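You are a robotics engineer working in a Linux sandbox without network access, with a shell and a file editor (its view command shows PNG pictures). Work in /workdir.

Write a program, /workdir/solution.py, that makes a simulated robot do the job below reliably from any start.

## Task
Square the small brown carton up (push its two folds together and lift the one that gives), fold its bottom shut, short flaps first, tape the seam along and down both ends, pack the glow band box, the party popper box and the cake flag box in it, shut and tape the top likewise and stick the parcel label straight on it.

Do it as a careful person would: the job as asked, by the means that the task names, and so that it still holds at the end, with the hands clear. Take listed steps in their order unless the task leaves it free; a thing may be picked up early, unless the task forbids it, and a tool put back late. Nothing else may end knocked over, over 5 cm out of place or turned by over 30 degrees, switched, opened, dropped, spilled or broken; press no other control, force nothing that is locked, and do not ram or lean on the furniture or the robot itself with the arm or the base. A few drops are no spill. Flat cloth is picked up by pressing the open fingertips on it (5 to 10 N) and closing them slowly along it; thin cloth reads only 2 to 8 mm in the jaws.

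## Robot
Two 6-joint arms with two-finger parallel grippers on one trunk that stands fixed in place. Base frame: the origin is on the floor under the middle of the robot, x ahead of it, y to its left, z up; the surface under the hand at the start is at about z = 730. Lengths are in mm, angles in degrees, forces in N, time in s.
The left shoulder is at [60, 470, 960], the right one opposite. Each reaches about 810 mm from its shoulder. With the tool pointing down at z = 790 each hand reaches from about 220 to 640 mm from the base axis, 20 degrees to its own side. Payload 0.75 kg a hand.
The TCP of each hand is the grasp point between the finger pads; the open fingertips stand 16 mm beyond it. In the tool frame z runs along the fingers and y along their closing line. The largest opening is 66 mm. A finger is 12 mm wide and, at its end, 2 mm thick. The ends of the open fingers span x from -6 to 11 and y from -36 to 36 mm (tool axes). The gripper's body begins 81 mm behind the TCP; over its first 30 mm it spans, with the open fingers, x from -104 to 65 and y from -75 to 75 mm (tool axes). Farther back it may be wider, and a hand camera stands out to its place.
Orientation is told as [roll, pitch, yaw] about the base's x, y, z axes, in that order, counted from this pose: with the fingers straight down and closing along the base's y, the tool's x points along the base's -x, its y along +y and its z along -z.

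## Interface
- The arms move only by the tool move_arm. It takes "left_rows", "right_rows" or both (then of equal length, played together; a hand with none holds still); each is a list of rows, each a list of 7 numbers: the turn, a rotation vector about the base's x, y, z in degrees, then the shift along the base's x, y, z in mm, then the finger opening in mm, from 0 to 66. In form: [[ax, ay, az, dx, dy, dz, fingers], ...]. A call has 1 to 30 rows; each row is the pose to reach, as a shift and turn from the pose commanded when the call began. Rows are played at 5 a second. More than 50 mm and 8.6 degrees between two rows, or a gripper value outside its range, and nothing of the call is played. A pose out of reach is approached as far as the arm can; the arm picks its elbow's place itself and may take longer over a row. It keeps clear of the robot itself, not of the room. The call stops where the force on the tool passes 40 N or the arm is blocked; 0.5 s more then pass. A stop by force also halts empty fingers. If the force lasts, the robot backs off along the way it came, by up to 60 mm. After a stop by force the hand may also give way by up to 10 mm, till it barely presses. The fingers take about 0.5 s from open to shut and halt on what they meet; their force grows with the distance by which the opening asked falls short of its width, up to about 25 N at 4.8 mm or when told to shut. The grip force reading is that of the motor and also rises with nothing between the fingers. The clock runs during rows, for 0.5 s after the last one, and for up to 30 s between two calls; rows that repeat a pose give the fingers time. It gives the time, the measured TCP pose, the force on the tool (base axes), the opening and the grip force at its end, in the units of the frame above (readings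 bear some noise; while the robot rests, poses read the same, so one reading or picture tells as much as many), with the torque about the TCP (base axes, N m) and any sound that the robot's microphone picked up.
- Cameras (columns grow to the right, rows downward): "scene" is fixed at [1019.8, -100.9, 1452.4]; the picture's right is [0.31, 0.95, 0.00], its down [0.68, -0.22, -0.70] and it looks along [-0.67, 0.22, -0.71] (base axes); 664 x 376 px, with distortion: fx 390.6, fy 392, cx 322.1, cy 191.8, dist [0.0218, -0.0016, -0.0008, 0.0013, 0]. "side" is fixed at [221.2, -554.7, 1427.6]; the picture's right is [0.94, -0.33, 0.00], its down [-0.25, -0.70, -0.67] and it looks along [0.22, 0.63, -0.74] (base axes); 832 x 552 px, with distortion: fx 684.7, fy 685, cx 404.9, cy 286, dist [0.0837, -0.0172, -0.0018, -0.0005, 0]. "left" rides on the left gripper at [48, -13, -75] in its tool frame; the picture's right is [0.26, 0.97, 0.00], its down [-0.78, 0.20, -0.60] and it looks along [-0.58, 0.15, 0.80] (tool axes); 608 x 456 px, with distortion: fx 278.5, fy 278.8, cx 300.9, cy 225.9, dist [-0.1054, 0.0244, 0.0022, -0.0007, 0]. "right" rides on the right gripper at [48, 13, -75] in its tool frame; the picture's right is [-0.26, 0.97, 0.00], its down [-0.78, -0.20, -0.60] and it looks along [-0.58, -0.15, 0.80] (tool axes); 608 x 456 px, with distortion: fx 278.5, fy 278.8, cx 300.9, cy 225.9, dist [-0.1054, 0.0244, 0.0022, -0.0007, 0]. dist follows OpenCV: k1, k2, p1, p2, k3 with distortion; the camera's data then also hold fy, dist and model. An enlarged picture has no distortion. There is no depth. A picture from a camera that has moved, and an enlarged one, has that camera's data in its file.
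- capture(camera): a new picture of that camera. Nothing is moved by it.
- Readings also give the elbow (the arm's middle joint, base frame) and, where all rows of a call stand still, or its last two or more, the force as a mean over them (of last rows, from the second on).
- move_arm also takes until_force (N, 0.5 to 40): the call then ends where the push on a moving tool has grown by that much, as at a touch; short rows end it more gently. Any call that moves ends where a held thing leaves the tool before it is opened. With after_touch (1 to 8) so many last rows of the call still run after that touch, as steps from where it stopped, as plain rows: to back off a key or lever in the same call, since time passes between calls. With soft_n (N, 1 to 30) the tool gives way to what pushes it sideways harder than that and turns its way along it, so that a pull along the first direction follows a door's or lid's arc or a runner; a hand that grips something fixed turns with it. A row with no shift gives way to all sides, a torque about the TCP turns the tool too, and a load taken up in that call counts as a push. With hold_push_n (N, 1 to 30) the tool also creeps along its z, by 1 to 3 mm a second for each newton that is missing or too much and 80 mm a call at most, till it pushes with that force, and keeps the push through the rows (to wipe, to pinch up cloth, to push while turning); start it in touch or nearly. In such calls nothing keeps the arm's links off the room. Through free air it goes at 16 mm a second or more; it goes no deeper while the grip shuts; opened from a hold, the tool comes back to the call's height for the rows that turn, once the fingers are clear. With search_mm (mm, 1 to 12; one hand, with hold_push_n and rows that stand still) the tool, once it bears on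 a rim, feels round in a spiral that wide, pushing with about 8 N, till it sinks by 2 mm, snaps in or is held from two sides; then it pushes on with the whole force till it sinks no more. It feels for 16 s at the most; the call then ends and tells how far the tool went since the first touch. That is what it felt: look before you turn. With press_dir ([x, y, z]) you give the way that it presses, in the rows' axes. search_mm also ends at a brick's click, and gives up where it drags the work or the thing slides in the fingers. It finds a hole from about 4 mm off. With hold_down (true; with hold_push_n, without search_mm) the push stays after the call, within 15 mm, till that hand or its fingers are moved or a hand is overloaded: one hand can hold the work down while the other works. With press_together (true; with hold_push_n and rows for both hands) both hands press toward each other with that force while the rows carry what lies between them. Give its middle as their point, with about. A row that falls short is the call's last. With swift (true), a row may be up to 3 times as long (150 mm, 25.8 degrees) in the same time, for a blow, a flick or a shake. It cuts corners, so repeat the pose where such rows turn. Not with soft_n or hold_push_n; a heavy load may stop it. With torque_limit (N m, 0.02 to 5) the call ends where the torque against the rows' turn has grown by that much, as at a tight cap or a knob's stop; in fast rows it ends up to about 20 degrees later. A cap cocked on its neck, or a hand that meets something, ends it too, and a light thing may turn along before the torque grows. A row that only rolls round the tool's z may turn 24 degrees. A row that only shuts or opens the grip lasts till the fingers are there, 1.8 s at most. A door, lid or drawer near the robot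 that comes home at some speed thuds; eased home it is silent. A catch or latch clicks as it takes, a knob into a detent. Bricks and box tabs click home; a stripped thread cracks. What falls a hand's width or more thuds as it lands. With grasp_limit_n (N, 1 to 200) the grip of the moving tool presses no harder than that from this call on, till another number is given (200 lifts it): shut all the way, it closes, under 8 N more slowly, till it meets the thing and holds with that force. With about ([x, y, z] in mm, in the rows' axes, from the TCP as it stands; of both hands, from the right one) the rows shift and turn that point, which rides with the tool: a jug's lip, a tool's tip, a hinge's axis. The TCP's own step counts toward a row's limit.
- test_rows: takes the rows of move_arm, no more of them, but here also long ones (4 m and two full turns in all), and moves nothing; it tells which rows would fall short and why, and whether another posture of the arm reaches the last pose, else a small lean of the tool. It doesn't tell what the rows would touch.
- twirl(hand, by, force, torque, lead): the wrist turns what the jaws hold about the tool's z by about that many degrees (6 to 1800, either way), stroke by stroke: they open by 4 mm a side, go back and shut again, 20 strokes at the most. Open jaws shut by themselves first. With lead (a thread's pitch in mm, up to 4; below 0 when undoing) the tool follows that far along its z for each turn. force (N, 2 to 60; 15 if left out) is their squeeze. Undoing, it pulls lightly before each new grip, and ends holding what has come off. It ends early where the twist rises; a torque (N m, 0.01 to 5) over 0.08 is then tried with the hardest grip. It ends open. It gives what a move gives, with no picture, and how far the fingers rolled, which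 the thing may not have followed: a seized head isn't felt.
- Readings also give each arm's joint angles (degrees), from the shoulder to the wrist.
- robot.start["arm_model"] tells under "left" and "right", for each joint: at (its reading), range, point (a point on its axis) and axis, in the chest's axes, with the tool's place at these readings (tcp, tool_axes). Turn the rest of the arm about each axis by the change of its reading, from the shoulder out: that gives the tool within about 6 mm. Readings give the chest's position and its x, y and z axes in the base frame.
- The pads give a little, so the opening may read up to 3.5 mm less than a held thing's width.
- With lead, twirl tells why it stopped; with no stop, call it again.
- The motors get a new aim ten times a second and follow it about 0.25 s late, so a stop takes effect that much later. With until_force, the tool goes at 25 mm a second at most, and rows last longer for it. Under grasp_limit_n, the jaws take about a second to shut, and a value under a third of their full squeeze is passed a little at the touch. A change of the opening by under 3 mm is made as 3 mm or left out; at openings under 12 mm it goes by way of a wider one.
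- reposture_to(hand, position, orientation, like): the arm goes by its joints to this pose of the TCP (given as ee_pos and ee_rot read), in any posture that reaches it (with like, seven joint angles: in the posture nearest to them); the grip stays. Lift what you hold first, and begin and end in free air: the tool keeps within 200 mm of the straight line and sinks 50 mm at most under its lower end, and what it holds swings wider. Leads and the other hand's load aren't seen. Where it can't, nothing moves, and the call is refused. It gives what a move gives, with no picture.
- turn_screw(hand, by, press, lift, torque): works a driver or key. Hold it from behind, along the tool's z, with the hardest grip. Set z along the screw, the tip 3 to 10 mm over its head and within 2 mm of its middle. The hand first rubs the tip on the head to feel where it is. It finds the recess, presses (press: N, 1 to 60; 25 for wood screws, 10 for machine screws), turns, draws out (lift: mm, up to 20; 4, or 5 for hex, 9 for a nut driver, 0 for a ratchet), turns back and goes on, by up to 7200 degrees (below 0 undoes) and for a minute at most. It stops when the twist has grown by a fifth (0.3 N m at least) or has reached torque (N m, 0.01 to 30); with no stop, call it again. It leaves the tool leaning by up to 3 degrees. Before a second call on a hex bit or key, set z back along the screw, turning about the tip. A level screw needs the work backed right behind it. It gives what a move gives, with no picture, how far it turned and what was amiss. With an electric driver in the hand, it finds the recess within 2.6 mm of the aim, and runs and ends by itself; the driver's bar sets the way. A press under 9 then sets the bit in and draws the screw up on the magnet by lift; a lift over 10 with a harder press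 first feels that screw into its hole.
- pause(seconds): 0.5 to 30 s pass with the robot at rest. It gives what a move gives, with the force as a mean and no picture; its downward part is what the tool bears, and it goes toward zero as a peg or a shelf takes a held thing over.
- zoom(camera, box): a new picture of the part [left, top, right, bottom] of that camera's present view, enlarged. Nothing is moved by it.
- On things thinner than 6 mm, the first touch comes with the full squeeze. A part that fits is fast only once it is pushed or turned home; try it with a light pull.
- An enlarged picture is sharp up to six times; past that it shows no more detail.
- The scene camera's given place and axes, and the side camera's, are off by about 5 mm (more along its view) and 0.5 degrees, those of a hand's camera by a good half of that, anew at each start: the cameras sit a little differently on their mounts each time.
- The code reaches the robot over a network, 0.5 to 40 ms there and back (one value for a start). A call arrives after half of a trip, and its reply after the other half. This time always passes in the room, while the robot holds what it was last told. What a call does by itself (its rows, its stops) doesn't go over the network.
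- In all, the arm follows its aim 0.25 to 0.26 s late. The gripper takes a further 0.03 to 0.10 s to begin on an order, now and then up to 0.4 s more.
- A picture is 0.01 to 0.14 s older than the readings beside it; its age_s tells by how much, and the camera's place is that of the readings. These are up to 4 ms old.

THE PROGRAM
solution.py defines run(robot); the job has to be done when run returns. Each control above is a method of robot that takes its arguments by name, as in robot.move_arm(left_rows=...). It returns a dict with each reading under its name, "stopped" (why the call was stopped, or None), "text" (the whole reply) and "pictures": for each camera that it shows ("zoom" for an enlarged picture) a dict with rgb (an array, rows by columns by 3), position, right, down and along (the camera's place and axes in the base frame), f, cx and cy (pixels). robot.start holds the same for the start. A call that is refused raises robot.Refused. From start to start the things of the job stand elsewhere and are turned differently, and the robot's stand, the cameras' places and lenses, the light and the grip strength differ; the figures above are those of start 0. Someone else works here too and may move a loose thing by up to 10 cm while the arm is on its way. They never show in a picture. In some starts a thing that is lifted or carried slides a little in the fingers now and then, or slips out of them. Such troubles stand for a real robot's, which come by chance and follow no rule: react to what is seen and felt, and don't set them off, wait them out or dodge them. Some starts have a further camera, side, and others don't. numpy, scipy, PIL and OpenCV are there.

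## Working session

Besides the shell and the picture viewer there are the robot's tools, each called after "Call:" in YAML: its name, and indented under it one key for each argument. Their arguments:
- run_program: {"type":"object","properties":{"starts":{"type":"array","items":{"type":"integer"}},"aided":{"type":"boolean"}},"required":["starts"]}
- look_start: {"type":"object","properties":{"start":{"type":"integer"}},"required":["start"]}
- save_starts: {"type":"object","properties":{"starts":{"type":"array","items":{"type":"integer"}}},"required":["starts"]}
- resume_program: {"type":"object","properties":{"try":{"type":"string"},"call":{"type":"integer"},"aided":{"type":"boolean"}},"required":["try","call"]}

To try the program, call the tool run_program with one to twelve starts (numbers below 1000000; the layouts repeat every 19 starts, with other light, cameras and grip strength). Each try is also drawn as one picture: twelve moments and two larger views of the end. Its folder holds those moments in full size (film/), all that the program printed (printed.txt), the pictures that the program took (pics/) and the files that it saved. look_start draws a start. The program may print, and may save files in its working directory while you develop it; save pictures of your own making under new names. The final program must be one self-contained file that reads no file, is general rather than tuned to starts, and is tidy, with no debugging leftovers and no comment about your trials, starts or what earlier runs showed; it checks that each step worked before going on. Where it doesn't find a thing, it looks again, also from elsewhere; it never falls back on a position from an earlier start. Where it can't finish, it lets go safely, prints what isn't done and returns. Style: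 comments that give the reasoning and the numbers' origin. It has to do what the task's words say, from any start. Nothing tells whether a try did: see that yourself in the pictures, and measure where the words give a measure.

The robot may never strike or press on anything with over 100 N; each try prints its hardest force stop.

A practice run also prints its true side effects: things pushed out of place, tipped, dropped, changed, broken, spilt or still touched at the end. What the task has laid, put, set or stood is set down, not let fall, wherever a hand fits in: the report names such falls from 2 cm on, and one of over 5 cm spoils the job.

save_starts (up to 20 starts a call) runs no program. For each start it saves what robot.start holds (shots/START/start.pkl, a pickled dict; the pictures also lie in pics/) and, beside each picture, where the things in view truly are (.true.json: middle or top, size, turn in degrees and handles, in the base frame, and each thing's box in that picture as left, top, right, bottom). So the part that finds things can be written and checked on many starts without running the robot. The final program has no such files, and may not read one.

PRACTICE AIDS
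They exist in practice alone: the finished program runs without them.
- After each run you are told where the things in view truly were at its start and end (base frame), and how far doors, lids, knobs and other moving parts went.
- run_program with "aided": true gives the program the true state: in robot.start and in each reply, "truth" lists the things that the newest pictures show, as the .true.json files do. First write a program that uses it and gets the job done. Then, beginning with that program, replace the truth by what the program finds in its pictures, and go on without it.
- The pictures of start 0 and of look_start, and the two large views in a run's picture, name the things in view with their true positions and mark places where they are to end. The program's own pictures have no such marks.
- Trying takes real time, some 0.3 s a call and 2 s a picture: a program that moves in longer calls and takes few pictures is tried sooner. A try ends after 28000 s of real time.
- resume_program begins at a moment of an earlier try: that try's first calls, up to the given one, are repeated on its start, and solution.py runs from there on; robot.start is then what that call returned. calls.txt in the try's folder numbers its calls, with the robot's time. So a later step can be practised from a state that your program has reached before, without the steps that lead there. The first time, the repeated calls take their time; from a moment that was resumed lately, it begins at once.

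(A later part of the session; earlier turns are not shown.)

```bash
cd /workdir/w; cat room.py
```

```text
# ---------------------------------------------------------------- shapes

class Block:
    """A box: its middle, axes and size."""

    def __init__(self, centre, R, size):
        self.centre, self.R, self.half = vec(*centre), R, vec(*size) / 2

    @property
    def yaw(self):
        return atan2(self.R[1, 0], self.R[0, 0])

    def at(self, point):
        return self.centre + self.R @ vec(*point)

    def part(self, centre, size):
        return Block(self.at(centre), self.R, size)

    def moved(self, shift, R):
        thing = copy.copy(self)
        thing.centre, thing.R = self.centre + shift, R @ self.R
        return thing

    def blocks(self):
        return [self]


class Feeder(Block):
    """The label feeder; its x runs from the label's free edge into it."""

    def __init__(self, centre, R):
        super().__init__(centre, R, (118, 120, 75))

    def label(self):
        return self.part((-26, 0, 37.7), (114, 76, .2))

    def blocks(self):
        return [self, self.label()]


class Gun(Block):
    """The tape gun; its x runs from the handle to the nose and its z along the roll's axis."""

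    ROLL, ROLLER, WEIGHT = (38, 8.5, 0), (141.5, -50.5, 0), (35, -5, 0)

    def __init__(self, centre, R):
        super().__init__(centre, R, (307, 125, 58))

    def blocks(self):
        return [self.part((69, 0, 0), (170, 125, 58)), self.part((-88, -17, 0), (132, 22, 32))]

    def balls(self):
        parts = lattice(range(-140, -20, 20), [-17], [0], 15) + lattice([141.5], [-50.5], (-17, 0, 17), 13)
        parts += [(38 + 36 * cos(a), 8.5 + 36 * sin(a), z, 18) for a in range(0, 360, 30) for z in (-10, 10)]
        parts += lattice([131], [-28], (-17, 0, 17), 10) + [(110, -40, -20, 12), (80, -35, -20, 12)]
        return moved(np.array(parts, float), self.centre, self.R)


class HeldGun(Gun):
    """The gun between the pads. Its weight swings it about the closing line till its tail meets the gripper."""

    STOP = 48.5

    @classmethod
    def hanging(cls, angle, pry=0., along=63., across=8.):
        """The gun in the tool's axes: swung by an angle, pried against the pads, and slid between them."""
        R = Ry(-angle) @ Rx(180) @ Rz(pry)
        return cls(R @ vec(along, 16.5, across), R)

    @property
    def hang(self):
        return atan2(self.R[2, 0], self.R[0, 0])


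class Carton:
    """The carton as twelve plates. Its long walls run along u, which points left; v points away from the robot.

    shear is the angle between its walls (2 when flat), upper holds the angles of the left, far, right and near
    flap of the end that is up (or that faces the robot while it lies), and lower is that of the other end's flaps."""

    def __init__(self, place, az, lying=False, shear=90., upper=(0, 0, 0, 0), lower=0., taped=False):
        self.place, self.az, self.lying = vec(*place[:2]), az, lying
        self.shear, self.upper, self.lower, self.taped = shear, vec(*upper), lower, taped
        self.u, self.v = heading(az), heading(az - 90)
        self.c = vec(*self.place, TABLE + (3.5 + 75 * sin(shear) if lying else 52 if lower else 126))

    def but(self, **changes):
        names = 'place', 'az', 'lying', 'shear', 'upper', 'lower', 'taped'
        return Carton(**{**{name: getattr(self, name) for name in names}, **changes})

    @property
    def centre(self):
        return self.c

    def moved(self, shift, R):
        return self.but(place=self.place + shift[:2], az=self.az + rotvec(R)[2])

    def blocks(self):
        """Inside it measures 220 x 150 x 101; the card is 3.5 thick and the flaps are 76 long."""
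        R, x, y = Rz(self.az - 90) @ Ry(-90 * self.lying), 75 * sin(self.shear), 75 * cos(self.shear)
        corners = np.array([(-x, 110 + y, 0), (x, 110 - y, 0), (x, -110 - y, 0), (-x, y - 110, 0)]) @ R.T
        up, plates = R[:, 2], []
        for k, (a, b) in enumerate(zip(corners, np.roll(corners, -1, 0))):
            along, length, hinge = unit(b - a), norm(b - a), (46.2, 50.3)[k % 2]
            out = np.cross(up, along)
            middle = self.c + (a + b) / 2 + 1.75 * out
            plates.append(Block(middle, np.column_stack([along, out, up]), (length, 3.5, 101)))
            for end, angle in ((up, self.upper[k]), (-up, self.lower)):
                reach = cos(angle) * end - sin(angle) * out
                axes = np.column_stack([along, np.cross(reach, along), reach])
                plates.append(Block(middle + hinge * end + 38 * reach, axes, (length - 4, 3.5, 76)))
        return plates


def lattice(xs, ys, zs, radius):
    return [(x, y, z, radius) for x in xs for y in ys for z in zs]


# The gripper's body as balls in the tool's axes: rail, both cameras with their brackets, wrist.
BODY = np.array(lattice((-13, 13), np.linspace(-61, 61, 7), [-84], 16) + lattice((-66, -88), (-7, 7), (-101, -119), 16)
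                + lattice([60], (-10, 10), [-95], 12) + [(38, 0, -95, 14), (-40, 0, -115, 14)]
                + lattice([0], [0], (-120, -150, -180, -200), 36), float)
FINGER = np.array([ball for z, wide, thick in ((12, 3, 3), (0, 6, 4), (-15, 9, 6), (-32, 12, 9), (-52, 16, 10))
                   for ball in lattice((1 - wide, 1 + wide), [thick], [z], thick)], float)


def moved(balls, p, R):
    return np.c_[p + balls[:, :3] @ R.T, balls[:, 3]]


def arm_balls(h, q, opening=None, load=None):
    """An arm as balls (x, y, z, radius); without an opening the fingers are left out."""
    elbow, wrist, p, R = links(h, q)
    hand = [BODY] + [(FINGER + vec(0, opening / 2, 0, 0)) * vec(1, s, 1, 1) for s in (-1, 1) if opening is not None]
    hand = np.vstack(hand if load is None else hand + [load])
    return np.vstack([moved(hand, p, R), np.c_[np.linspace(elbow, wrist, 9), np.full(9, 38)]])


def gaps(balls, blocks):
    """For each block its distance from the nearest ball."""
    balls = balls.reshape(-1, 4)
    beyond = np.array([np.abs((balls[:, :3] - b.centre) @ b.R) - b.half for b in blocks])
    return (np.linalg.norm(np.maximum(beyond, 0), axis=2) + np.minimum(beyond.max(2), 0) - balls[:, 3]).min(1)


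def apart(a, b):
    return float((cdist(a[:, :3], b[:, :3]) - a[:, 3:] - b[:, 3]).min())


def comfort(h, q):
    """The room left in the joints, in mm or thereabouts. With the wrist over 585 from the shoulder, the
    elbow's friction alone reads as a force of 40 N and stops the arm."""
    return -200. if q is None else min(3 * (margin(q) - 5), 585 - norm(links(h, q)[1] - shoulder(h)), 2 * (abs(q[4]) - 8))


class Traveller(Arms):
    """Arms that find their way between the things of the room."""

    # A high posture on the arm's own side, where the wrist can bend over.
    HUB = vec(20, 0, 115, 0, 30, 0)

    def __init__(self, robot):
        super().__init__(robot)
        self.room = {'table': [Block((500, 0, TABLE - 50), np.eye(3), (1000, 2000, 100))],
                     'stand': [Block((28, 0, 800), np.eye(3), (300, 1240, 66))],
                     'back of the bench': [Block((800, 0, 860), np.eye(3), (300, 600, 280))]}

    def blocks(self, *without):
        return [block for name, blocks in self.room.items() if name not in without for block in blocks]

    def balls(self, h, q):
        return arm_balls(h, q, self.grip[h] if self.load[h] is not None else 66, self.load[h])

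    def ease(self, way, flipped=(), without=('table', 'carton'), blocks=None, fingers=True):
        """The least room that the stops of a way leave, toward things, each other and the joints' limits."""
        least, blocks = 99., self.blocks(*without) if blocks is None else blocks
        for stop in way:
            bodies = []
            for h, (p, R, opening, *_) in stop.items():
                q = solve(h, p, R, h in flipped)
                least = min(least, comfort(h, q))
                if q is not None:
                    bodies.append(arm_balls(h, q, opening if fingers else None))
            if bodies:
                least = min(least, gaps(np.vstack(bodies), blocks).min(), apart(*bodies) if len(bodies) > 1 else 99)
        return least

    def route(self, h, goal, other, pace):
        """Joint postures from here to the goal that keep 20 mm off all things, or as far off as the ends do."""
        start, blocks = self.aim[h], self.blocks()
        ends = [self.balls(h, q) for q in (start, goal)]
        wanted = np.minimum(gaps(np.array(ends), blocks), 20) - 1.5
        wanted_other = min(20, *(apart(end, other) for end in ends)) - 1.5

        def raised(q, by):
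            p, R = forward(h, q)
            return inverse(h, p + by, R, q)

        def detours():
            yield []
            hub = np.r_[self.HUB[:3], (start[3:] + goal[3:]) / 2]
            for by in (50 * Z, 110 * Z, 110 * Z - 60 * SIGN[h] * Y, 180 * Z - 60 * SIGN[h] * Y):
                first, last = raised(start, by), raised(goal, by)
                yield from ([first], [last], [first, last], [first, hub, last])
            chance = np.random.default_rng(0)
            for _ in range(150):
                yield [q + chance.normal(0, 1, 6) * vec(12, 12, 15, 15, 8, 20) for q in (start, (start + goal) / 2, goal)]

        for stations in detours():
            if all(margin(q) > 5 and q[4] * goal[4] > 0 and comfort(h, q) > 0 for q in stations):
                path = [start]
                for q in stations + [goal]:
                    path += list(np.linspace(path[-1], q, int(np.abs(q - path[-1]).max() / pace) + 2)[1:])
                fine = np.array([self.balls(h, (a + b) / 2) for a, b in zip(path, path[1:])] + [self.balls(h, q) for q in path])
                if (gaps(fine, blocks) > wanted).all() and apart(fine.reshape(-1, 4), other) > wanted_other:
        return None

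    def travel(self, goals, openings=None):
        """Bring one arm or both to joint postures."""
        bent = [h for h in goals if goals[h][4] * self.aim[h][4] < 0]
        if bent:
            hubs = {h: np.r_[self.HUB[:3], goals[h][3], 30 * np.sign(self.aim[h][4]), goals[h][5]] for h in bent}
            self.travel(hubs)
            for h in bent:
                self.jump(h, hubs[h] * vec(1, 1, 1, 1, -1, 1))
        for tries_left in (2, 1, 0):
            try:
                return self.play(self.journey(goals, {**self.grip, **(openings or {})}))
            except Stopped:
                if not tries_left:
                    raise

    def journey(self, goals, openings):
        pace = 7 if all(self.load[h] is None for h in goals) else 5
        for order in itertools.permutations(goals):
            at, paths = dict(self.aim), {}
            for h in order:
                paths[h] = self.route(h, goals[h], self.balls(OTHER[h], at[OTHER[h]]), pace)
                at[h] = goals[h]
            if all(path is not None for path in paths.values()):
                break
        else:
            raise Trouble('there is no free way for the arms')
        for h in goals:
            self.trim[h] = np.zeros(6)
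        lengths = [len(paths[h]) for h in order]
        for delay in (0, lengths[0] // 2, lengths[0]):
            rows = [{h: paths[h][np.clip(k - delay * n, 0, lengths[n] - 1)] for n, h in enumerate(order)}
                    for k in range(1, max(lengths[0], lengths[-1] + delay) + 1)]
            if len(order) == 1 or all(apart(*(self.balls(h, q) for h, q in row.items())) > 20 for row in rows):
                break
        return [{h: (q, openings[h] if 2 * k >= len(rows) else self.grip[h], np.zeros(6)) for h, q in row.items()}
                for k, row in enumerate(rows, 1)]

    def approach(self, stop, flipped=()):
        """Travel to a stop of a way."""
        goals = {h: solve(h, *stop[h][:2], h in flipped) for h in stop}
        for h, q in goals.items():
            if q is None or margin(q - self.offset[h]) < 2:
                raise Trouble(f'the {h} arm does not reach {np.round(stop[h][0])}')
        self.travel(goals, {h: stop[h][2] for h in stop})
```

```bash
cd /workdir/w; cat find.py
```

```text
# ---------------------------------------------------------------- finding things

# Hue (degrees) and least saturation of each paint, in a picture balanced so that the table is grey.
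PAINTS = {'card': (18, 44, .25), 'green': (85, 170, .22), 'blue': (195, 250, .22), 'pink': (315, 378, .16), 'red': (340, 376, .3)}


def sample(image, pixels):
    """An image's values at pixels, and zero outside of it."""
    flat = np.float32(pixels).reshape(-1, 2)
    rows = np.pad(flat, ((0, -len(flat) % 512), (0, 0))).reshape(-1, 512, 2)
    values = cv2.remap(image, rows, None, cv2.INTER_LINEAR) if len(flat) else image[:0]
    return values.reshape(-1, *image.shape[2:])[:len(flat)].reshape(pixels.shape[:-1] + image.shape[2:])


@functools.lru_cache(30)
def balanced(view):
    """The picture in parts of the table's colour, which takes out exposure and colour cast."""
    rgb = cv2.GaussianBlur(np.float32(view.rgb), (0, 0), .7)
    points = np.array(lattice(range(220, 590, 8), range(-540, 720, 8), [TABLE], 0), float)[:, :3]
    pixels = view.project(points[np.linalg.norm(points - view.p, axis=1) < 3 * (view.p[2] - TABLE)])
    seen = sample(rgb, pixels)[sample(view.free, pixels) > 0]
    grey = seen[(seen.min(1) > 70) & (np.abs(seen[:, :2] / (seen[:, 2:] + 1) - (.89, .93)) < (.19, .12)).all(1)]
    return rgb / np.float32(np.median(grey, 0) if len(grey) > 20 else (175, 180, 200))


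@functools.lru_cache(100)
def painted(view, paint):
    """Where the picture has that paint."""
    hue, saturation, value = cv2.split(cv2.cvtColor(balanced(view), cv2.COLOR_RGB2HSV))
    if paint in PAINTS:
        low, high, least = PAINTS[paint]
        mask = ((hue - low) % 360 < high - low) & (saturation > least) & (value > .12)
        if paint == 'card':  # Where its red is overexposed, brown turns pale yellow.
            mask |= (view.rgb[..., 0] > 245) & (abs(hue - 45) < 22) & (abs(saturation - .25) < .15)
    else:
        grey = saturation < .25
        mask = {'black': grey & (value < .55), 'pale': grey & (value > .9), 'white': grey & (value > 1.1),
                'odd': (value > 1.15) | (saturation > .3) & (value > .4)}[paint]
    return np.uint8(255) * (mask & (view.free > 0))


@functools.lru_cache(36)
def edges(view, paints, blur):
    """Thin ridges along the edges near these paints, as cosine and sine of twice their normal's direction."""
    if blur:
        wide = cv2.GaussianBlur(edges(view, paints, 0), (0, 0), blur) * np.hypot(1, blur / .8)
        return np.float32(wide / np.maximum(1, np.linalg.norm(wide, axis=2, keepdims=True)))
    image = np.log(balanced(view) + .15)
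    gx, gy = cv2.Sobel(image, -1, 1, 0, scale=1 / 8), cv2.Sobel(image, -1, 0, 1, scale=1 / 8)
    power = (gx * gx + gy * gy).sum(2)
    near = cv2.dilate(np.max([painted(view, paint) for paint in paints], 0), np.ones((5, 5))) > 0
    weight = near * cv2.erode(view.free, np.ones((5, 5))) / (cv2.dilate(power, np.ones((3, 3))) + .035 ** 2)
    return np.float32(np.dstack([(gx * gx - gy * gy).sum(2), 2 * (gx * gy).sum(2)]) * weight[..., None])


def block_marks(block):
    """Marks along a block's edges: place, tangent and the normals of the two faces that meet there."""
    marks = []
    for i, j, k in ((0, 1, 2), (1, 2, 0), (2, 0, 1)):
        count = int(block.half[i] / 4)
        along = np.linspace(-1, 1, 2 * count + 1)[1::2, None] * block.half[i] * block.R[:, i]
        for a, b in itertools.product((block.R[:, j], -block.R[:, j]), (block.R[:, k], -block.R[:, k])):
            marks.append(np.c_[block.centre + a * block.half[j] + b * block.half[k] + along, np.tile(np.r_[block.R[:, i], a, b], (count, 1))])
    return np.vstack(marks).reshape(-1, 4, 3)


def ring_marks(gun, centre, radius, z):
    return np.array([[gun.at(centre + radius * heading(a) + z * Z), *(gun.R @ d for d in (heading(a + 90), heading(a), np.sign(z) * Z))]
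                     for a in np.arange(0, 360, 360 / radius)])


def outline(thing):
    """A thing's marks, and the blocks that can hide them."""
    if isinstance(thing, Gun):
        handle = thing.part((-87.5, -16, 0), (131, 19, 28))
        rings = [ring_marks(thing, Gun.ROLL, radius, z) for radius, z in ((54, 24), (54, -24), (37.5, 25))]
        roll = [Block(thing.at(Gun.ROLL), thing.R @ Rz(a), (103, 28, 47)) for a in range(0, 180, 30)]
        if isinstance(thing, HeldGun):
            tab = Block(thing.at((140.5, -33.5, 0)), thing.R @ Rz(-43.5), (26, .2, 48))
            roller = [ring_marks(thing, Gun.ROLLER, 12, z) for z in (24, -24)]
            return np.vstack([block_marks(tab)] * 2 + roller + rings), [handle, tab] + roll
        return np.vstack([block_marks(handle)] * 2 + rings), [handle] + roll
    blocks = [thing.part((5.2, 0, -.5), (107.5, 120, 74)), thing.label()] if isinstance(thing, Feeder) else thing.blocks()
    return np.vstack([block_marks(block) for block in blocks]), blocks


def in_sight(view, marks, blocks):
    """Those of the marks that face the camera with nothing in between."""
    rays = view.p - marks[:, 0]
    facing = np.einsum('nkj,nj->nk', marks[:, 2:], rays).max(1) > 0
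    marks, rays = marks[facing], rays[facing]
    R, centre, half = (np.array([getattr(b, name) for b in blocks]) for name in ('R', 'centre', 'half'))
    start, step = (marks[:, 0] - centre[:, None]) @ R, rays @ R + 1e-9
    reach = np.abs(np.maximum(half - .1, .05)[:, None] / step)
    enter, leave = (-start / step - reach).max(2), (-start / step + reach).min(2)
    return marks[~((enter < leave) & (leave > 0) & (enter < 1)).any(0)]


def agreement(view, paints, blur, points, tangents):
    """For points (..., n, 3) with tangents (n, 3): how well the picture has an edge there, from -1 to 1."""
    middle = points.reshape(-1, *tangents.shape).mean(0)
    along = view.project(middle + tangents) - view.project(middle)
    twice = 2 * atan2(along[:, 1], along[:, 0])
    found = sample(edges(view, paints, blur), view.project(points))
    return -found[..., 0] * cos(twice) - found[..., 1] * sin(twice)


def support(views, paints, marks, blocks, blur=1.):
    """The agreement of all marks that the pictures can show."""
    found = []
    for view in views:
        shown = in_sight(view, marks, blocks)
        shown = shown[sample(view.free, view.project(shown[:, 0])) > 0]
        found.append(agreement(view, paints, blur, shown[:, 0], shown[:, 1]) if len(shown) else [])
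    return np.concatenate(found)


def slide(views, paints, thing, reach, swing, axes=np.eye(3)):
    """Shift a thing in the plane of the first two axes and turn it about the third till its edges fit best:
    first all over the given range on blurred edges, then ever nearer on sharper ones."""
    grain = np.median([norm(view.p - thing.centre) / view.focal[0] for view in views])
    for blur in (4., 2., 1., 1.):
        marks, blocks = outline(thing)
        radius = np.sqrt(((marks[:, 0] - thing.centre) ** 2).sum(1).mean())
        step = min(blur * grain, reach / 3)
        shifts = np.arange(-(reach // step), reach // step + 1) * step
        shifts = np.array([a * axes[:, 0] + b * axes[:, 1] for a in shifts for b in shifts])
        twist = min(np.degrees(step / radius), swing / 2)
        angles = np.arange(-(swing // twist), swing // twist + 1) * twist
        score = np.zeros((len(angles), len(shifts)))
        for view in views:
            shown = in_sight(view, marks, blocks)[::2 if blur > 2 else 1]
            for row, angle in zip(score, angles):
                R = turn(axes[:, 2] * angle)
                points = thing.centre + (shown[:, 0] - thing.centre) @ R.T + shifts[:, None]
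                row += agreement(view, paints, blur, points, shown[:, 1] @ R.T).sum(1) if len(shown) else 0
        i, j = np.unravel_index(score.argmax(), score.shape)
        thing, reach, swing = thing.moved(shifts[j], turn(axes[:, 2] * angles[i])), 1.2 * step, 1.2 * twist
    return thing


BOXES = {'glow band box': (180, 36, 36), 'party popper box': (110, 52, 42), 'cake flag box': (95, 50, 32)}
BOARDS = {'tape gun board': (350, 240, 9), 'order board': (160, 340, 9)}
CARD, ONE_WAY = ('card',), ('tape gun', 'label feeder')
# In the order of the search: what is found can't be taken for a later thing.
COLOURS = {'tape gun': ('red', 'card'), 'glow band box': ('green',), 'party popper box': ('blue',), 'cake flag box': ('pink', 'pale'),
           'label feeder': ('black', 'white'), 'carton': CARD, **dict.fromkeys(BOARDS, CARD)}
# The table as a grid of cells of 4 mm.
CELLS = np.stack(np.meshgrid(np.arange(140., 720, 4), np.arange(-620., 760, 4), [0.], indexing='ij'), -1)[:, :, 0]
ON_TABLE = CELLS[..., 0] > 170


def make(name, place=(0, 0), yaw=0., floor=TABLE + 9):
    """A thing as it lies on a board, or on another floor."""
    if name == 'carton':
        return Carton(place, 90 + wrap(yaw, 180), lying=True, shear=2.)
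    if name in ONE_WAY:
        kind, height = (Gun, 29) if name == 'tape gun' else (Feeder, 37.5)
        return kind(vec(*place, floor + height), Rz(yaw))
    size = {**BOXES, **BOARDS}[name]
    return Block(vec(*place, (TABLE if name in BOARDS else floor) + size[2] / 2), Rz(yaw), size)


def patches(name, thing):
    """A thing's painted patches, each as a block whose middle is at the level where it is best seen."""
    if name == 'tape gun':
        return [('red', thing.part((38, 8.5, 25), (64, 64, 0))), ('red', thing.part((-87.5, -16, 10), (131, 21, 0)))]
    if name == 'label feeder':
        return [('black', thing.part((0, 0, -30), (118, 120, 0))), ('white', thing.label())]
    if name == 'carton':
        return [('card', Block(thing.c, Rz(thing.az - 90), (253, 372, 0)))]
    if name in BOXES:
        return [(COLOURS[name][0], thing), ('white', thing.part((0, 0, thing.half[2]), (66, 2 * thing.half[1] - 12, 0)))]
    return [('card', thing)]


def within(block, points, by=0.):
    """Whether points lie over or under a level block that is grown by so much."""
    return (np.abs((points - block.centre) @ block.R)[..., :2] < block.half[:2] + by).all(-1)


def plan_view(views, paint, level):
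    """For each cell the share of the pictures that show that paint there, at that level."""
    points, votes, count = CELLS + level * Z, 0, .3
    for view in views:
        pixels = view.project(points)
        seen = (sample(view.free, pixels) > 0) * np.clip(3 * (view.p[2] - level) / np.linalg.norm(points - view.p, axis=2) - 1, 0, 1)
        votes, count = votes + seen * sample(painted(view, paint), pixels) / 255, count + seen
    return np.float32(votes / count)


def candidates(views, name, area):
    """Places and turns within an area of cells at which the plan view is like a thing: each of its patches
    painted, and a rim round that not. The best comes first, and the others differ from it in their turn."""
    parts, found = patches(name, make(name)), []
    maps = [plan_view(views, paint, block.centre[2]) * area for paint, block in parts]
    size = int(max(norm(block.half) + norm(block.centre[:2]) for _, block in parts) / 4) + 5
    grid, period = CELLS[:2 * size + 1, :2 * size + 1] - CELLS[size, size], 360 if name in ONE_WAY else 180
    for yaw in range(0, period, 6):
        points, score = grid @ Rz(yaw), 1
        for (_, block), share in zip(parts, maps):
            inside = within(block, points)
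            rim = within(block, points, 16) & ~inside
            kernel = inside / inside.sum() - .6 * rim / rim.sum()
            score = score * np.maximum(cv2.filter2D(share, -1, kernel, borderType=cv2.BORDER_CONSTANT), 0)
        found.append((score.max(), yaw, tuple(CELLS[np.unravel_index(score.argmax(), score.shape)][:2])))
    least = max(.4 * max(found)[0], .02)
    while found and max(found)[0] > least:
        _, yaw, place = max(found)
        yield place, yaw
        found = [other for other in found if abs(wrap(other[1] - yaw, period)) > 25]


def rating(name, views, thing):
    """How well the pictures bear a thing out: 0.4 to 0.75 where it truly is, under 0.3 elsewhere."""
    found = support(views, COLOURS[name], *outline(thing))
    return found.sum() / max(len(found), 25)


def best_of(name, views, options, least=.36):
    """The first option that fits well, else the best one, or None if none fits."""
    best = None
    for thing in options:
        value = rating(name, views, thing)
        if value > least:
            best, least = thing, value
        if value > .47:
            break
    return best


def showing(views, place, count=6):
    """The nearest pictures that show a place, and not from too low."""
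    good = [view for view in views if sample(view.free, view.project(place)[None])[0] and unit(view.p - place)[2] > .45]
    return sorted(good, key=lambda view: norm(view.p - place))[:count]


def search(views, name, area, boards=None, least=.36):
    """A thing, wherever it lies within an area of cells, or None. It lies on a board unless the boards say otherwise."""
    guesses = [make(name, place, yaw) for place, yaw in itertools.islice(candidates(views, name, area), 5)]
    if boards:
        guesses = [make(name, g.centre[:2], g.yaw, TABLE + 9 * any(within(b, g.centre) for b in boards)) for g in guesses]
    near = showing(views, guesses[0].centre) if guesses else []
    return best_of(name, near, (slide(near, COLOURS[name], guess, 30, 14) for guess in guesses), least) if near else None


def find_things(views):
    """All things of the job that the pictures show."""
    things, area = {}, ON_TABLE
    for name in COLOURS:
        thing = search(views, name, area, least=.2 if name in BOARDS else .36)  # What lies on a board hides much of its rim.
        if thing:
            things[name] = thing
            if COLOURS[name][0] in ('red', 'card'):
                area = area & ~np.any([within(block, CELLS, 6) for _, block in patches(name, thing)], 0)
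    return things


def strangers(views, things):
    """Whatever else lies on the table, as blocks; their height is taken as 60 mm."""
    odd = plan_view(views, 'odd', TABLE + 15) > .6
    for name, thing in things.items():
        odd &= ~within(patches(name, thing)[0][1] if name == 'carton' else thing, CELLS, 30)
    count, labels = cv2.connectedComponents(cv2.morphologyEx(np.uint8(odd), cv2.MORPH_OPEN, np.ones((7, 7))))
    boxes = [cv2.minAreaRect(np.float32(CELLS[labels == k][:, :2])) for k in range(1, count)]
    return [Block((*middle, TABLE + 30), Rz(yaw), (*size, 60)) for middle, size, yaw in boxes if size[0] * size[1] > 2500]


def lengthwise(name, views, thing):
    """The thing where it fits best along its own length; its long edges alone would fit anywhere."""
    return max((thing.moved(shift * thing.R[:, 0], np.eye(3)) for shift in range(-108, 109, 4)),
               key=lambda option: (support(views, COLOURS[name], *outline(option), 2.) - .2).sum())


def fit_thing(name, views, guess, boards):
    """A thing at or near its last place, or as far off as someone may have moved it."""
    def refined(thing):
        return thing and slide(views, COLOURS[name], lengthwise(name, views, thing), 6, 3)

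    near = refined(slide(views, COLOURS[name], guess, 14, 6))
    if rating(name, views, near) > .6 and norm(near.centre - guess.centre) < 15:
        return near
    far = refined(search(views, name, np.linalg.norm((CELLS - guess.centre)[..., :2], axis=2) < 170 + guess.half[0], boards))
    return best_of(name, views, [max(filter(None, (far, near)), key=lambda thing: rating(name, views, thing))], .5)


def stays(name, views, thing):
    """Whether a last look from close by still finds the thing in its place."""
    seen = slide(views, COLOURS[name], thing, 9, 3)
    seen = seen if name == 'carton' else lengthwise(name, views, seen)
    return norm(seen.centre - thing.centre) < 7 and rating(name, views, seen) > (.15 if name == 'carton' else .35)


def tape_along(views, carton):
    """Whether there is tape at 15 places along the seam, from the left end wall over the top to the right one.
    Tape has at least 23 % more red to its blue than the card beside it, and bare card at most 8 %."""
    ends = [[(carton.c + s * 113.7 * carton.u + z * Z, s * carton.u) for z in (5, 20, 35)] for s in (1, -1)]
    top = [(carton.c + along * carton.u + 52 * Z, Z) for along in range(100, -101, -25)]
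    found = []
    for place, normal in ends[0] + top + ends[1][::-1]:
        contrasts = [0]
        for view in views:
            pixels = view.project(place + vec(-14, -8, 8, 14, -50, -40, 40, 50)[:, None] * carton.v)
            colour, free = np.log(sample(balanced(view), pixels) + .02), sample(view.free, pixels) > 0
            red = colour[:, 0] - colour[:, 2]
            if unit(view.p - place) @ normal > .25 and min(free[:4].sum(), free[4:].sum()) > 1:
                contrasts.append(np.median(red[:4][free[:4]]) - np.median(red[4:][free[4:]]))
        found.append(max(contrasts) > .14)
    return np.array(found)


def climb(merit, start, steps):
    """Follow a merit uphill, in ever smaller steps on ever sharper edges. Returns the merit and the place reached."""
    for blur, size in ((3., 1), (1.5, .5), (1., .25)):
        best = merit(start, blur)
        for step in [*size * np.array(steps), *-size * np.array(steps)] * 3:
            while (value := merit(start + step, blur)) > best:
                best, start = value, start + step
    return best, tuple(start)


def height_error(views):
    """How much higher than they are the pictures show the gun and the boxes."""
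    def error(name, thing):
        marks, blocks = outline(thing)
        shown = [(view, in_sight(view, marks, blocks)) for view in showing(views, thing.centre, 10)]

        def merit(how, blur):
            R = Rz(how[3])
            return sum(agreement(view, COLOURS[name], blur, thing.centre + how[:3] + (own[:, 0] - thing.centre) @ R.T,
                                 own[:, 1] @ R.T).sum() for view, own in shown if len(own))

        return max(climb(merit, vec(0, 0, z, 0), np.diag([2, 2, 2, 1])) for z in (-7, 0, 7))[1][2]

    found = {name: search(views, name, ON_TABLE, least=.25) for name in ('tape gun', *BOXES)}
    return np.median([error(name, thing) for name, thing in found.items() if thing] or [0])


def fit_held_gun(views, pose):
    """The gun in the tool's axes, or None."""
    def placed(how):
        gun = HeldGun.hanging(*how)
        return HeldGun(pose[0] + pose[1] @ gun.centre, pose[1] @ gun.R)

    def merit(how, blur):
        odd = norm((how - vec(how[0], 0, 63, 8)) / (10, 10, 10, 5))
        return support(views, COLOURS['tape gun'], *outline(placed(how)), blur).sum() - 3 * odd ** 2

    grid = [vec(angle, pry, along, 8) for angle in range(9, 64, 3) for pry in (-6, -3, 0, 3, 6) for along in (58, 66, 74)]
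    steps = (1.5, 0, 0, 0), (0, 1.5, 0, 0), (0, 0, 4, 0), (0, 0, 0, 3), (1, 0, 0, 3.5)
    how = max(climb(merit, start, steps) for start in sorted(grid, key=lambda how: -merit(how, 4.))[:3])[1]
    return best_of('tape gun', views, [placed(how)]) and HeldGun.hanging(*how)


def refine_carton(views, guess, reach, swing):
    """The carton's place, shear and flap angles, beginning with a guess."""
    def merit(option, part=slice(None)):
        blocks = option.blocks()
        found = support(views, CARD, np.vstack([block_marks(block) for block in blocks[part]]), blocks, 1.5)
        return (found - .25).sum() - .04 * np.abs(option.upper - guess.upper).sum()

    def sheared(shear):
        """While it lies, most of what is seen is the upper wall, so that one is kept in its place."""
        return carton.but(shear=shear, place=carton.place + carton.lying * 75 * (cos(shear) - cos(carton.shear)) * carton.u[:2])

    carton = slide(views, CARD, guess, reach, swing)
    for changes, wide in ((np.arange(-24, 25, 4), True), (np.arange(-4, 5, 2), False)):
        if guess.shear > 15 and not guess.lower:
            carton = max((sheared(carton.shear + change / 2) for change in changes), key=merit)
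        for k in (1, 3, 0, 2) * (not guess.lying and not guess.taped):
            if k % 2 or min(carton.upper[1::2]) < 60:
                angles = np.arange(-30, 96 if k % 2 else 126, 5) if wide else carton.upper[k] + changes
                carton = max((carton.but(upper=np.where(np.arange(4) == k, angle, carton.upper)) for angle in angles),
                             key=lambda option: merit(option, slice(3 * k + 1, 3 * k + 2)))
        carton = slide(views, CARD, carton, changes[-1] / 2, changes[-1] / 6)
    return carton


def fit_carton(views, guess):
    """The carton as the pictures show it, or None. If it isn't as expected, it is sought farther off,
    and an open tube also at other shears."""
    near = refine_carton(views, guess, 45, 12)
    if rating('carton', views, near) > .42:
        return near
    shears = (2, 20, 40, 60, 80) if guess.lying and not guess.lower else (guess.shear,)
    return best_of('carton', views, itertools.chain([near], (refine_carton(views, guess.but(shear=a), 120, 24) for a in shears)), .33)
```

```bash
cd /workdir/w; cat dev2.py; cat dry2.py; cat dry.sh rep.sh
```

```text
# ================= development harness (not part of the final program)
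import pickle, os, sys, time, copy, traceback
_log=open('log.txt','w') if os.getcwd().startswith('/workdir/runs') else sys.stdout
def log(*a): _log.write(' '.join(str(x) for x in a)+'\n'); _log.flush()
def F(v,n=0): return str(np.round(np.asarray(v,float),n).tolist()).replace('.0,',',').replace('.0]',']').replace(', ',',')
class Spy:
    def __init__(s,robot): s.robot=robot; s.Refused=robot.Refused; s.start=robot.start; s.n=0; s.tr={}; s.fresh={}; s.shots=0; s.t0=time.time(); s.take(robot.start)
    def take(s,r):
        s.new={t['name'].replace('small brown ',''):t for t in r.get('truth',[])}
        for k,t in s.new.items():
            o=s.tr.get(k)
            if o and 'carton' not in k and P.__dict__.get('step',0)<13 and 'size' in t and norm(vec(*t['centre'])-o['centre'])>25 and not any(v is not None for v in P.load.values()): log(f'#{s.n}   moved',k,o['centre'],t['centre'],t['yaw'])
        s.tr.update(s.new)
    def __getattr__(s,name):
        def call(**a):
            r=getattr(s.robot,name)(**a); s.n+=1; s.take(r)
            if name in('capture','zoom'): s.shots+=1; return r
            if r['stopped']: log(f'#{s.n} STOPPED',r['stopped'][:90])
            f=sys._getframe(1)
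            while f and f.f_code.co_name in('call','play','move','go','shift','<lambda>'): f=f.f_back
            s.where=f'{f.f_code.co_name}:{f.f_lineno}'
            return r
        return call
FITS=[]; TRACE=open('trace.txt','w') if _log is not sys.stdout else open(os.devnull,'w')
_play=Arms.play
def play(self,rows,**k):
    n=len(self.heard); before=dict(self.sent),{h:self.reading(h) for h in HANDS}
    try:
        _play(self,rows,**k)
        for h in rows[0]: LAGS.append(dict(h=h,where=S.where,step=P.step,sent=self.sent[h],read=self.reading(h),sense=self.sense[h],aim=self.aim[h],trim=self.trim[h],push=self.push[h],load=self.load[h] is not None,sent0=before[0][h],read0=before[1][h],rows=np.array([r[h][0] for r in rows[-4:]]),n=len(rows)))
    finally:
        L=self.last; TRACE.write(f"#{S.n} {S.where} "+' '.join(f"{h[0]} p={F(self.pose(h)[0])} e={F(self.error(h),1)} F={F(L[h+'_contact_force'])} w={L[h+'_width']}" for h in rows[0])+' '+' '.join(self.heard[n:])+'\n'); TRACE.flush()
Arms.play=play
_picture=Watcher.picture
def picture(self,h):
    v=_picture(self,h); v.truth=S.new; v.index=S.shots; v.call=S.n; v.state=dict(step=P.step,tool={k:self.pose(k) for k in HANDS},width={k:self.width(k) for k in HANDS},room=copy.copy(self.room)); SHOTS.append(v); return v
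Watcher.picture=picture; SHOTS=[]
def bare(v):
    d=dict(v.__dict__); d.pop('rgb'); d['free']=cv2.imencode('.png',d['free'])[1]; return {k:x for k,x in d.items() if not k.startswith('_')}
def plain(o):
    if isinstance(o,(Block,Carton,Rig)): return ('obj',type(o).__name__,plain(o.__dict__))
    if isinstance(o,dict): return {k:plain(v) for k,v in o.items()}
    if isinstance(o,(list,tuple)): return type(o)(plain(v) for v in o)
    return o
def live(o):
    if isinstance(o,tuple) and len(o)==3 and isinstance(o[0],str) and o[0]=='obj': x=object.__new__(globals()[o[1]]); x.__dict__.update(live(o[2])); return x
    if isinstance(o,dict): return {k:live(v) for k,v in o.items()}
    if isinstance(o,(list,tuple)): return type(o)(live(v) for v in o)
    return o
def true_thing(name,T):
    t=T.get({'tape gun':'red tape gun'}.get(name,name))
    if not t: return None
    if name=='tape gun': return Gun(t['centre'],Rz(t['yaw']))
    if name=='label feeder':
        return Feeder(vec(*t['centre'][:2],776.5),Rz(t['yaw']+90))
    return Block(t['centre'],Rz(t['yaw']),t['size'])
def true_carton(T,guess):
    t=T.get('carton')
    if not t: return None
    az=guess.az+wrap(t['yaw']-guess.az,180); c=vec(*t['centre']); u,v=heading(az),heading(az-90)
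    a=[T[k]['now'] for k in('carton right wall','carton left wall') if k in T]+[180-T[k]['now'] for k in('carton back wall',) if k in T]; a=a[0] if a else guess.shear
    if t['tilt']<45 or t['tilt']>135:
        lower=guess.lower; g=guess.but(lying=True,az=az,shear=a if not lower else 90.,place=c-(75*cos(a)*u if not lower else 0))
    else:
        s=np.sign((guess.c-c)@v); e=1 if s>0 else -1; own=heading(t['yaw']+180)
        g=guess.but(lying=False,az=az,place=c+s*(1.75+75*sin(a))*v-75*cos(a)*own,shear=a if (own@u)*s>0 else 180-a)
    up=list(guess.upper); ends='top' if guess.lower else 'bottom'
    for k,f in T.items():
        if k.endswith(ends+' flap') and not g.lying:
            d=vec(*f['centre'])-g.c; short='left' in k or 'right' in k
            up[(0 if d@u>0 else 2) if short else (1 if d@v>0 else 3)]=f['now']
    return g.but(upper=up)
HPRY=10.3
def true_held(T,pose):
    t=T.get('red tape gun')
    if not t: return None
    p,R=pose; c=(t['centre']-p)@R; d=(vec(*t['centre'])-t['handles'][0])@R
    return HeldGun(c,Ry(-atan2(d[2],d[0]))@Rx(180)@Rz(-atan2(d[1],np.hypot(d[0],d[2]))-HPRY))
def merged(views):
    T={}
    for v in views: T.update(v.truth)
    return T
def tell(o):
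    if o is None: return 'None'
    if isinstance(o,Carton): return f"{F(o.place,1)} az {o.az:.1f} sh {o.shear:.0f} {F(o.upper)}"
    if isinstance(o,HeldGun): return f"{F(o.centre,1)} hang {o.hang:.1f} pry {-np.degrees(np.arcsin(o.R[1,0])):.1f}"
    return f"{F(o.centre,1)} yaw {o.yaw:.1f}"
REAL={k:globals().get(k) for k in('find_things','fit_carton','fit_thing','stays','fit_held_gun')}
USE=set(REAL); _strangers=strangers
def strangers(views,things): return DRY_OTHERS if DRY else _strangers(views,things)
DRY_OTHERS=[]
def record(kind,views,guess,true,*args,name=''):
    FITS.append(plain(dict(kind=kind,name=name,views=[v.index for v in views],guess=guess,true=true,step=P.step,call=S.n,pose=P.pose('right'))))
    got=None
    if REAL[kind] and not DRY:
        t=time.time(); got=REAL[kind](*args); t=time.time()-t
    if DRY: log(f'#{S.n} {name or kind[4:]}',tell(guess))
    else:
        W=got if kind!='fit_held_gun' or not got else HeldGun(args[1][0]+args[1][1]@got.centre,args[1][1]@got.R)
        log(f'#{S.n} {name or kind[4:]} v{views[-1].index}',tell(got),f'r{rating(name or ("carton" if kind=="fit_carton" else "tape gun"),views,W):.2f}' if got else '','| true',tell(true),f'{t:.0f}s' if t>2 else '')
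    return got if kind in USE and not DRY else true
def fit_carton(views,guess): return record('fit_carton',views,guess,guess if DRY else true_carton(merged(views[-2:]),guess),views,guess)
def fit_thing(name,views,guess,boards): return record('fit_thing',views,guess,guess if DRY else true_thing(name,merged(views[-1:])),name,views,guess,boards,name=name)
def fit_held_gun(views,pose): return record('fit_held_gun',views,P.held_gun,P.held_gun if DRY else true_held(merged(views),pose),views,pose)
def stays(name,views,thing):
    T=merged(views); t=true_carton(T,thing) if name=='carton' else true_thing(name,T)
    FITS.append(plain(dict(kind='stays',name=name,views=[v.index for v in views],guess=thing,true=t,step=P.step,call=S.n)))
    if DRY: return True
    got=REAL['stays'](name,views,thing); off=norm(t.centre-thing.centre) if t else 0
    if not got or off>12 or name=='carton': log(f'#{S.n} stays',name,got,f'true off {off:.0f}',f'r{rating(name,views,slide(views,COLOURS[name],thing,9,3)):.2f}')
    return got
_he=height_error
def height_error(views):
    if DRY: return 0.
    e=_he(views); log('   height error',e); return e
_tape=tape_along
def tape_along(views,carton):
    if DRY: return np.ones(15,bool)
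    t=_tape(views,carton); log('   tape',''.join('.#'[int(x)] for x in t)); return t
def find_things(views):
    T=S.tr; out={k:true_thing(k,T) for k in(*BOXES,'tape gun','label feeder','order board','tape gun board')}
    out['carton']=true_carton(T,Carton((400,0),90.,True,2.)); g=out['glow band box']
    if out['tape gun'] is None: out['tape gun']=Gun(vec(*g.at((59.5,-120,0))[:2],768),g.R)
    if out['tape gun board'] is None: out['tape gun board']=Block(vec(*g.at((60.5,-90,0))[:2],734.5),g.R,(350,240,9))
    g=out['party popper box']
    if out['label feeder'] is None: out['label feeder']=Feeder(vec(*g.at((0,141,0))[:2],776.5),g.R@Rz(90))
    if out['order board'] is None: out['order board']=Block(vec(*g.at((0,40,0))[:2],734.5),g.R,(160,340,9))
    FITS.append(plain(dict(kind='find_things',views=[v.index for v in views],true=out)))
    pass
    if REAL['find_things'] and not DRY:
        got=REAL['find_things'](views)
        log('  ',*[f'{k[:6]}:'+(F((got[k].centre-out[k].centre)[:2]) if k in got else 'MISSING') for k in out])
        if 'find_things' in USE: return got
    return out
Carton.taped=False
DRY=False; RESUME=None; UNTIL=99; STATES={}
KEYS={}; LAGS=[]
def dump(): pickle.dump(KEYS,open('keys.pkl','wb')); pickle.dump(dict(lags=LAGS,states=STATES,fits=FITS,shots=plain([bare(v) for v in SHOTS])),open('state.pkl','wb'))
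def run(robot):
    global P,S
    P=Packer.__new__(Packer); P.load={}; S=Spy(robot); S.where=''; Packer.__init__(P,S); first=0
    if robot.start['clock']>1:
        import glob
        key=lambda r:np.r_[r['left_joint angles'],r['right_joint angles']]
        for f in sorted(glob.glob('/workdir/runs/*/keys.pkl'))[::-1]:
            c=[(np.abs(q-key(robot.start)).max()+abs(t-robot.start['clock'])/20,k) for k,(t,q) in pickle.load(open(f,'rb')).items()]
            if min(c)[0]<1.5 and os.path.dirname(f)!=os.getcwd() and (not RESUME or any(r in f for r in RESUME)): break
        else: log('no state'); return
        d=pickle.load(open(f.replace('keys','state'),'rb'))['states']; first=min(c)[1]; log('resumed',f,first,round(min(c)[0],2))
        S.n,S.tr,state=d[first]; P.__dict__.update(live(state)); STAND[:]=state.get('STAND',0); STATES.update({k:v for k,v in d.items() if k<first})
        KEYS.update({k:v for k,v in pickle.load(open(f,'rb')).items() if k<first})
    try:
        for k,(name,step) in list(enumerate(P.steps()))[first:UNTIL]:
            P.step=k; P.STAND=STAND.copy(); STATES[k]=copy.deepcopy((S.n,S.tr,plain({a:b for a,b in P.__dict__.items() if a not in('robot','last')})))
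            KEYS[k]=(P.last['clock'],np.r_[P.last['left_joint angles'],P.last['right_joint angles']])
            log(f'== {k} {name} at call {S.n}, {time.time()-S.t0:.0f}s'); step()
            if not DRY: dump()
        STATES[k+1]=copy.deepcopy((S.n,S.tr,plain({a:b for a,b in P.__dict__.items() if a not in('robot','last')})))
        KEYS[k+1]=(P.last['clock'],np.r_[P.last['left_joint angles'],P.last['right_joint angles']])
        log(f'== done at call {S.n}, {time.time()-S.t0:.0f}s')
    except Exception as e: log('FAILED',f'#{S.n}',repr(e),[f'{f.name}:{f.lineno}' for f in traceback.extract_tb(e.__traceback__)][1:]) if not isinstance(e,Stopped) else log('FAILED',f'#{S.n}',[f'{f.name}:{f.lineno}' for f in traceback.extract_tb(e.__traceback__)][1:])
    if not DRY: dump()
"""kinematic dry run: python3 w/dry2.py [-v] starts..."""
import sys,pickle,os,numpy as np,time
os.chdir('/tmp'); src=open('/workdir/solution.py').read(); sys.path.insert(0,'/workdir/w'); import lay
from scipy.spatial.transform import Rotation as Ro
def dry(n,verbose):
    G={}; exec(compile(src,'solution.py','exec'),G); G['DRY']=True; G['DRY_OTHERS']=[G['Block']((335 if n in(5,6,9,16,7,10) else 410,640,760),np.eye(3),(220,220,60)),G['Block']((670,0,760),np.eye(3),(100,400,60))]; G['RESUME']=None; G['UNTIL']=99; out=[]; HANDS=G['HANDS']
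    G['log']=lambda *a:(print(*a) if verbose else out.append(' '.join(map(str,a))) if a[0] in('FAILED','!') else None)
    G['Rig'].fit=lambda s,v:dict(left=999,right=999); G['Arms'].gauge=lambda s:None; G['View'].hide=lambda s,b:None
    class R:
        class Refused(Exception): pass
        def __init__(s):
            s.start=pickle.load(open(f'/workdir/shots/{n}/start.pkl','rb')); s.start['truth']=[dict(t) for t in lay.things(n).values()]
            s.q={h:np.delete(np.array(s.start[h+'_joint angles'],float),2) for h in HANDS}; s.rows=0; s.w=dict(left=66,right=66)
        def rep(s):
            r=dict(s.start,stopped=None,text='heard: rip, rip',truth=[])
            for h,q in s.q.items():
                p,T=G['forward'](h,q); r.update({h+'_ee_pos':p,h+'_ee_rot':Ro.from_matrix(T@G['DOWN']).as_euler('xyz',degrees=True),h+'_joint angles':np.insert(q,2,0),h+'_width':s.w[h]})
            return r
        def move_arm(s,**k): s.rows+=len(k.get('left_rows') or k['right_rows'])+2.5; return s.rep()
        def reposture_to(s,hand,like,**k): s.q[hand]=np.delete(like,2); return s.rep()
        def capture(s,camera):
            pic=dict(s.start['pictures'][camera]); q0=np.delete(np.array(s.start[camera+'_joint angles'],float),2); p0,R0=G['forward'](camera,q0); p,R=G['forward'](camera,s.q[camera])
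            pic['position']=p+R@R0.T@(pic['position']-p0)
            for a in('right','down','along'): pic[a]=R@R0.T@pic[a]
            return dict(pictures={camera:pic},truth=[])
    r=R(); A=G['Arms']; play=A.play; seen={}
    def p2(self,rows,**k):
        f=sys._getframe(1)
        while f.f_code.co_name in('play','move','go','shift','travel','approach','watch','settle'): f=f.f_back
        tag=f'{self.step}:{f.f_code.co_name}:{f.f_lineno}'; worst={}
        for x in rows:
            Bs={h:G['arm_balls'](h,x[h][0] if h in x else self.aim[h],x[h][1] if h in x else self.grip[h],self.load[h]) for h in HANDS}
            D={'hands':G['apart'](Bs['left'],Bs['right'])}
            for h in x:
                q=x[h][0]; D[h[0]+' q4']=abs(q[4])-4; D[h[0]+' joints']=G['margin'](q)*2; D[h[0]+' reach']=590-G['norm'](G['links'](h,q)[1]-G['shoulder'](h))
                for name,bl in self.room.items():
                    own=name in('table','carton') or self.step>0 and f.f_code.co_name in('pack','take_gun','put_gun','label','drag') and (name in self.steps()[self.step][0] or 'gun' in name and 'gun' in f.f_code.co_name or name=='label feeder' and f.f_code.co_name=='label' or 'board' in name and f.f_code.co_name=='pack')
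                    if bl and not own: D[h[0]+' '+name]=G['gaps'](Bs[h],bl).min()
            for a,d in D.items(): worst[a]=min(worst.get(a,1e9),d)
        bad={a:round(d) for a,d in worst.items() if d<8}
        if bad: G['log']('!',tag,bad)
        for h in rows[0]:
            r.q[h]=rows[-1][h][0]-self.offset[h]; g=rows[-1][h][1]; st=self.steps()[self.step][0]
            r.w[h]=max(g,22 if 'tap' in st and h=='right' else next((v[1] for a,v in G['BOXES'].items() if a in st),0))
        return play(self,rows,**k)
    A.play=p2; t=time.time(); lp=G['Packer'].label_plan
    def lp2(self,l): x=lp(self,l); G['log']('!','label',x[0],x[1],G['tell'](x[2])[:18],self.laying(x[2],x[0])); return x
    G['Packer'].label_plan=lp2; po=G['Packer'].push_open
    def po2(self,plan,h): G['log']('!','square',G['tell'](plan.carton)[:22],plan.slide,round(self.squaring_room(plan))); return po(self,plan,h)
    G['Packer'].push_open=po2
    G['run'](r); return f'{n}: calls {G["S"].n} pics {G["S"].shots} robot {r.rows/5:.0f}s cpu {time.time()-t:.0f}s\n   '+'\n   '.join(out)
if __name__=='__main__':
    v='-v' in sys.argv; ns=[int(a) for a in sys.argv[1:] if a!='-v'] or range(19)
    from multiprocessing import Pool
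    for s in Pool(2).starmap(dry,[(n,v) for n in ns]): print(s)
#!/bin/sh
cd /workdir; OMP_NUM_THREADS=1 python3 w/dry2.py "$@" > /tmp/dry.txt 2>&1; grep -E "^[0-9]|FAILED|! square|! label|Error" /tmp/dry.txt | tr '\n' ' ' | sed 's/ \([0-9]*: calls\)/\n\1/g; s/  */ /g; s/array//g' | cut -c1-260; echo
grep -E "^[0-9]|^   ! [0-9]" /tmp/dry.txt | sed "s/'//g" | awk '/^[0-9]/{n=$1; next} {k=$2; $1="";$2=""; if(index(a[k],$0)==0) a[k]=a[k] " " n $0} END{for(k in a) print k, a[k]}' | sed 's/  */ /g' | sort -n | cut -c1-300
#!/bin/sh
# w/rep.sh 085 : compact report of a batch
cd /workdir; for d in runs/$1_*; do echo "${d#runs/}: $(grep '^==' $d/log.txt | tail -1 | cut -c4-60) | $(grep -E '^   tape' $d/log.txt | cut -c9- | tr '\n' ' ')"; grep -E 'STOPPED|FAILED| moved |None  |stays.* False|MISSING|NOTE' $d/log.txt | cut -c1-${2:-170} | head -${3:-6} | sed 's/^/    /'; done
```

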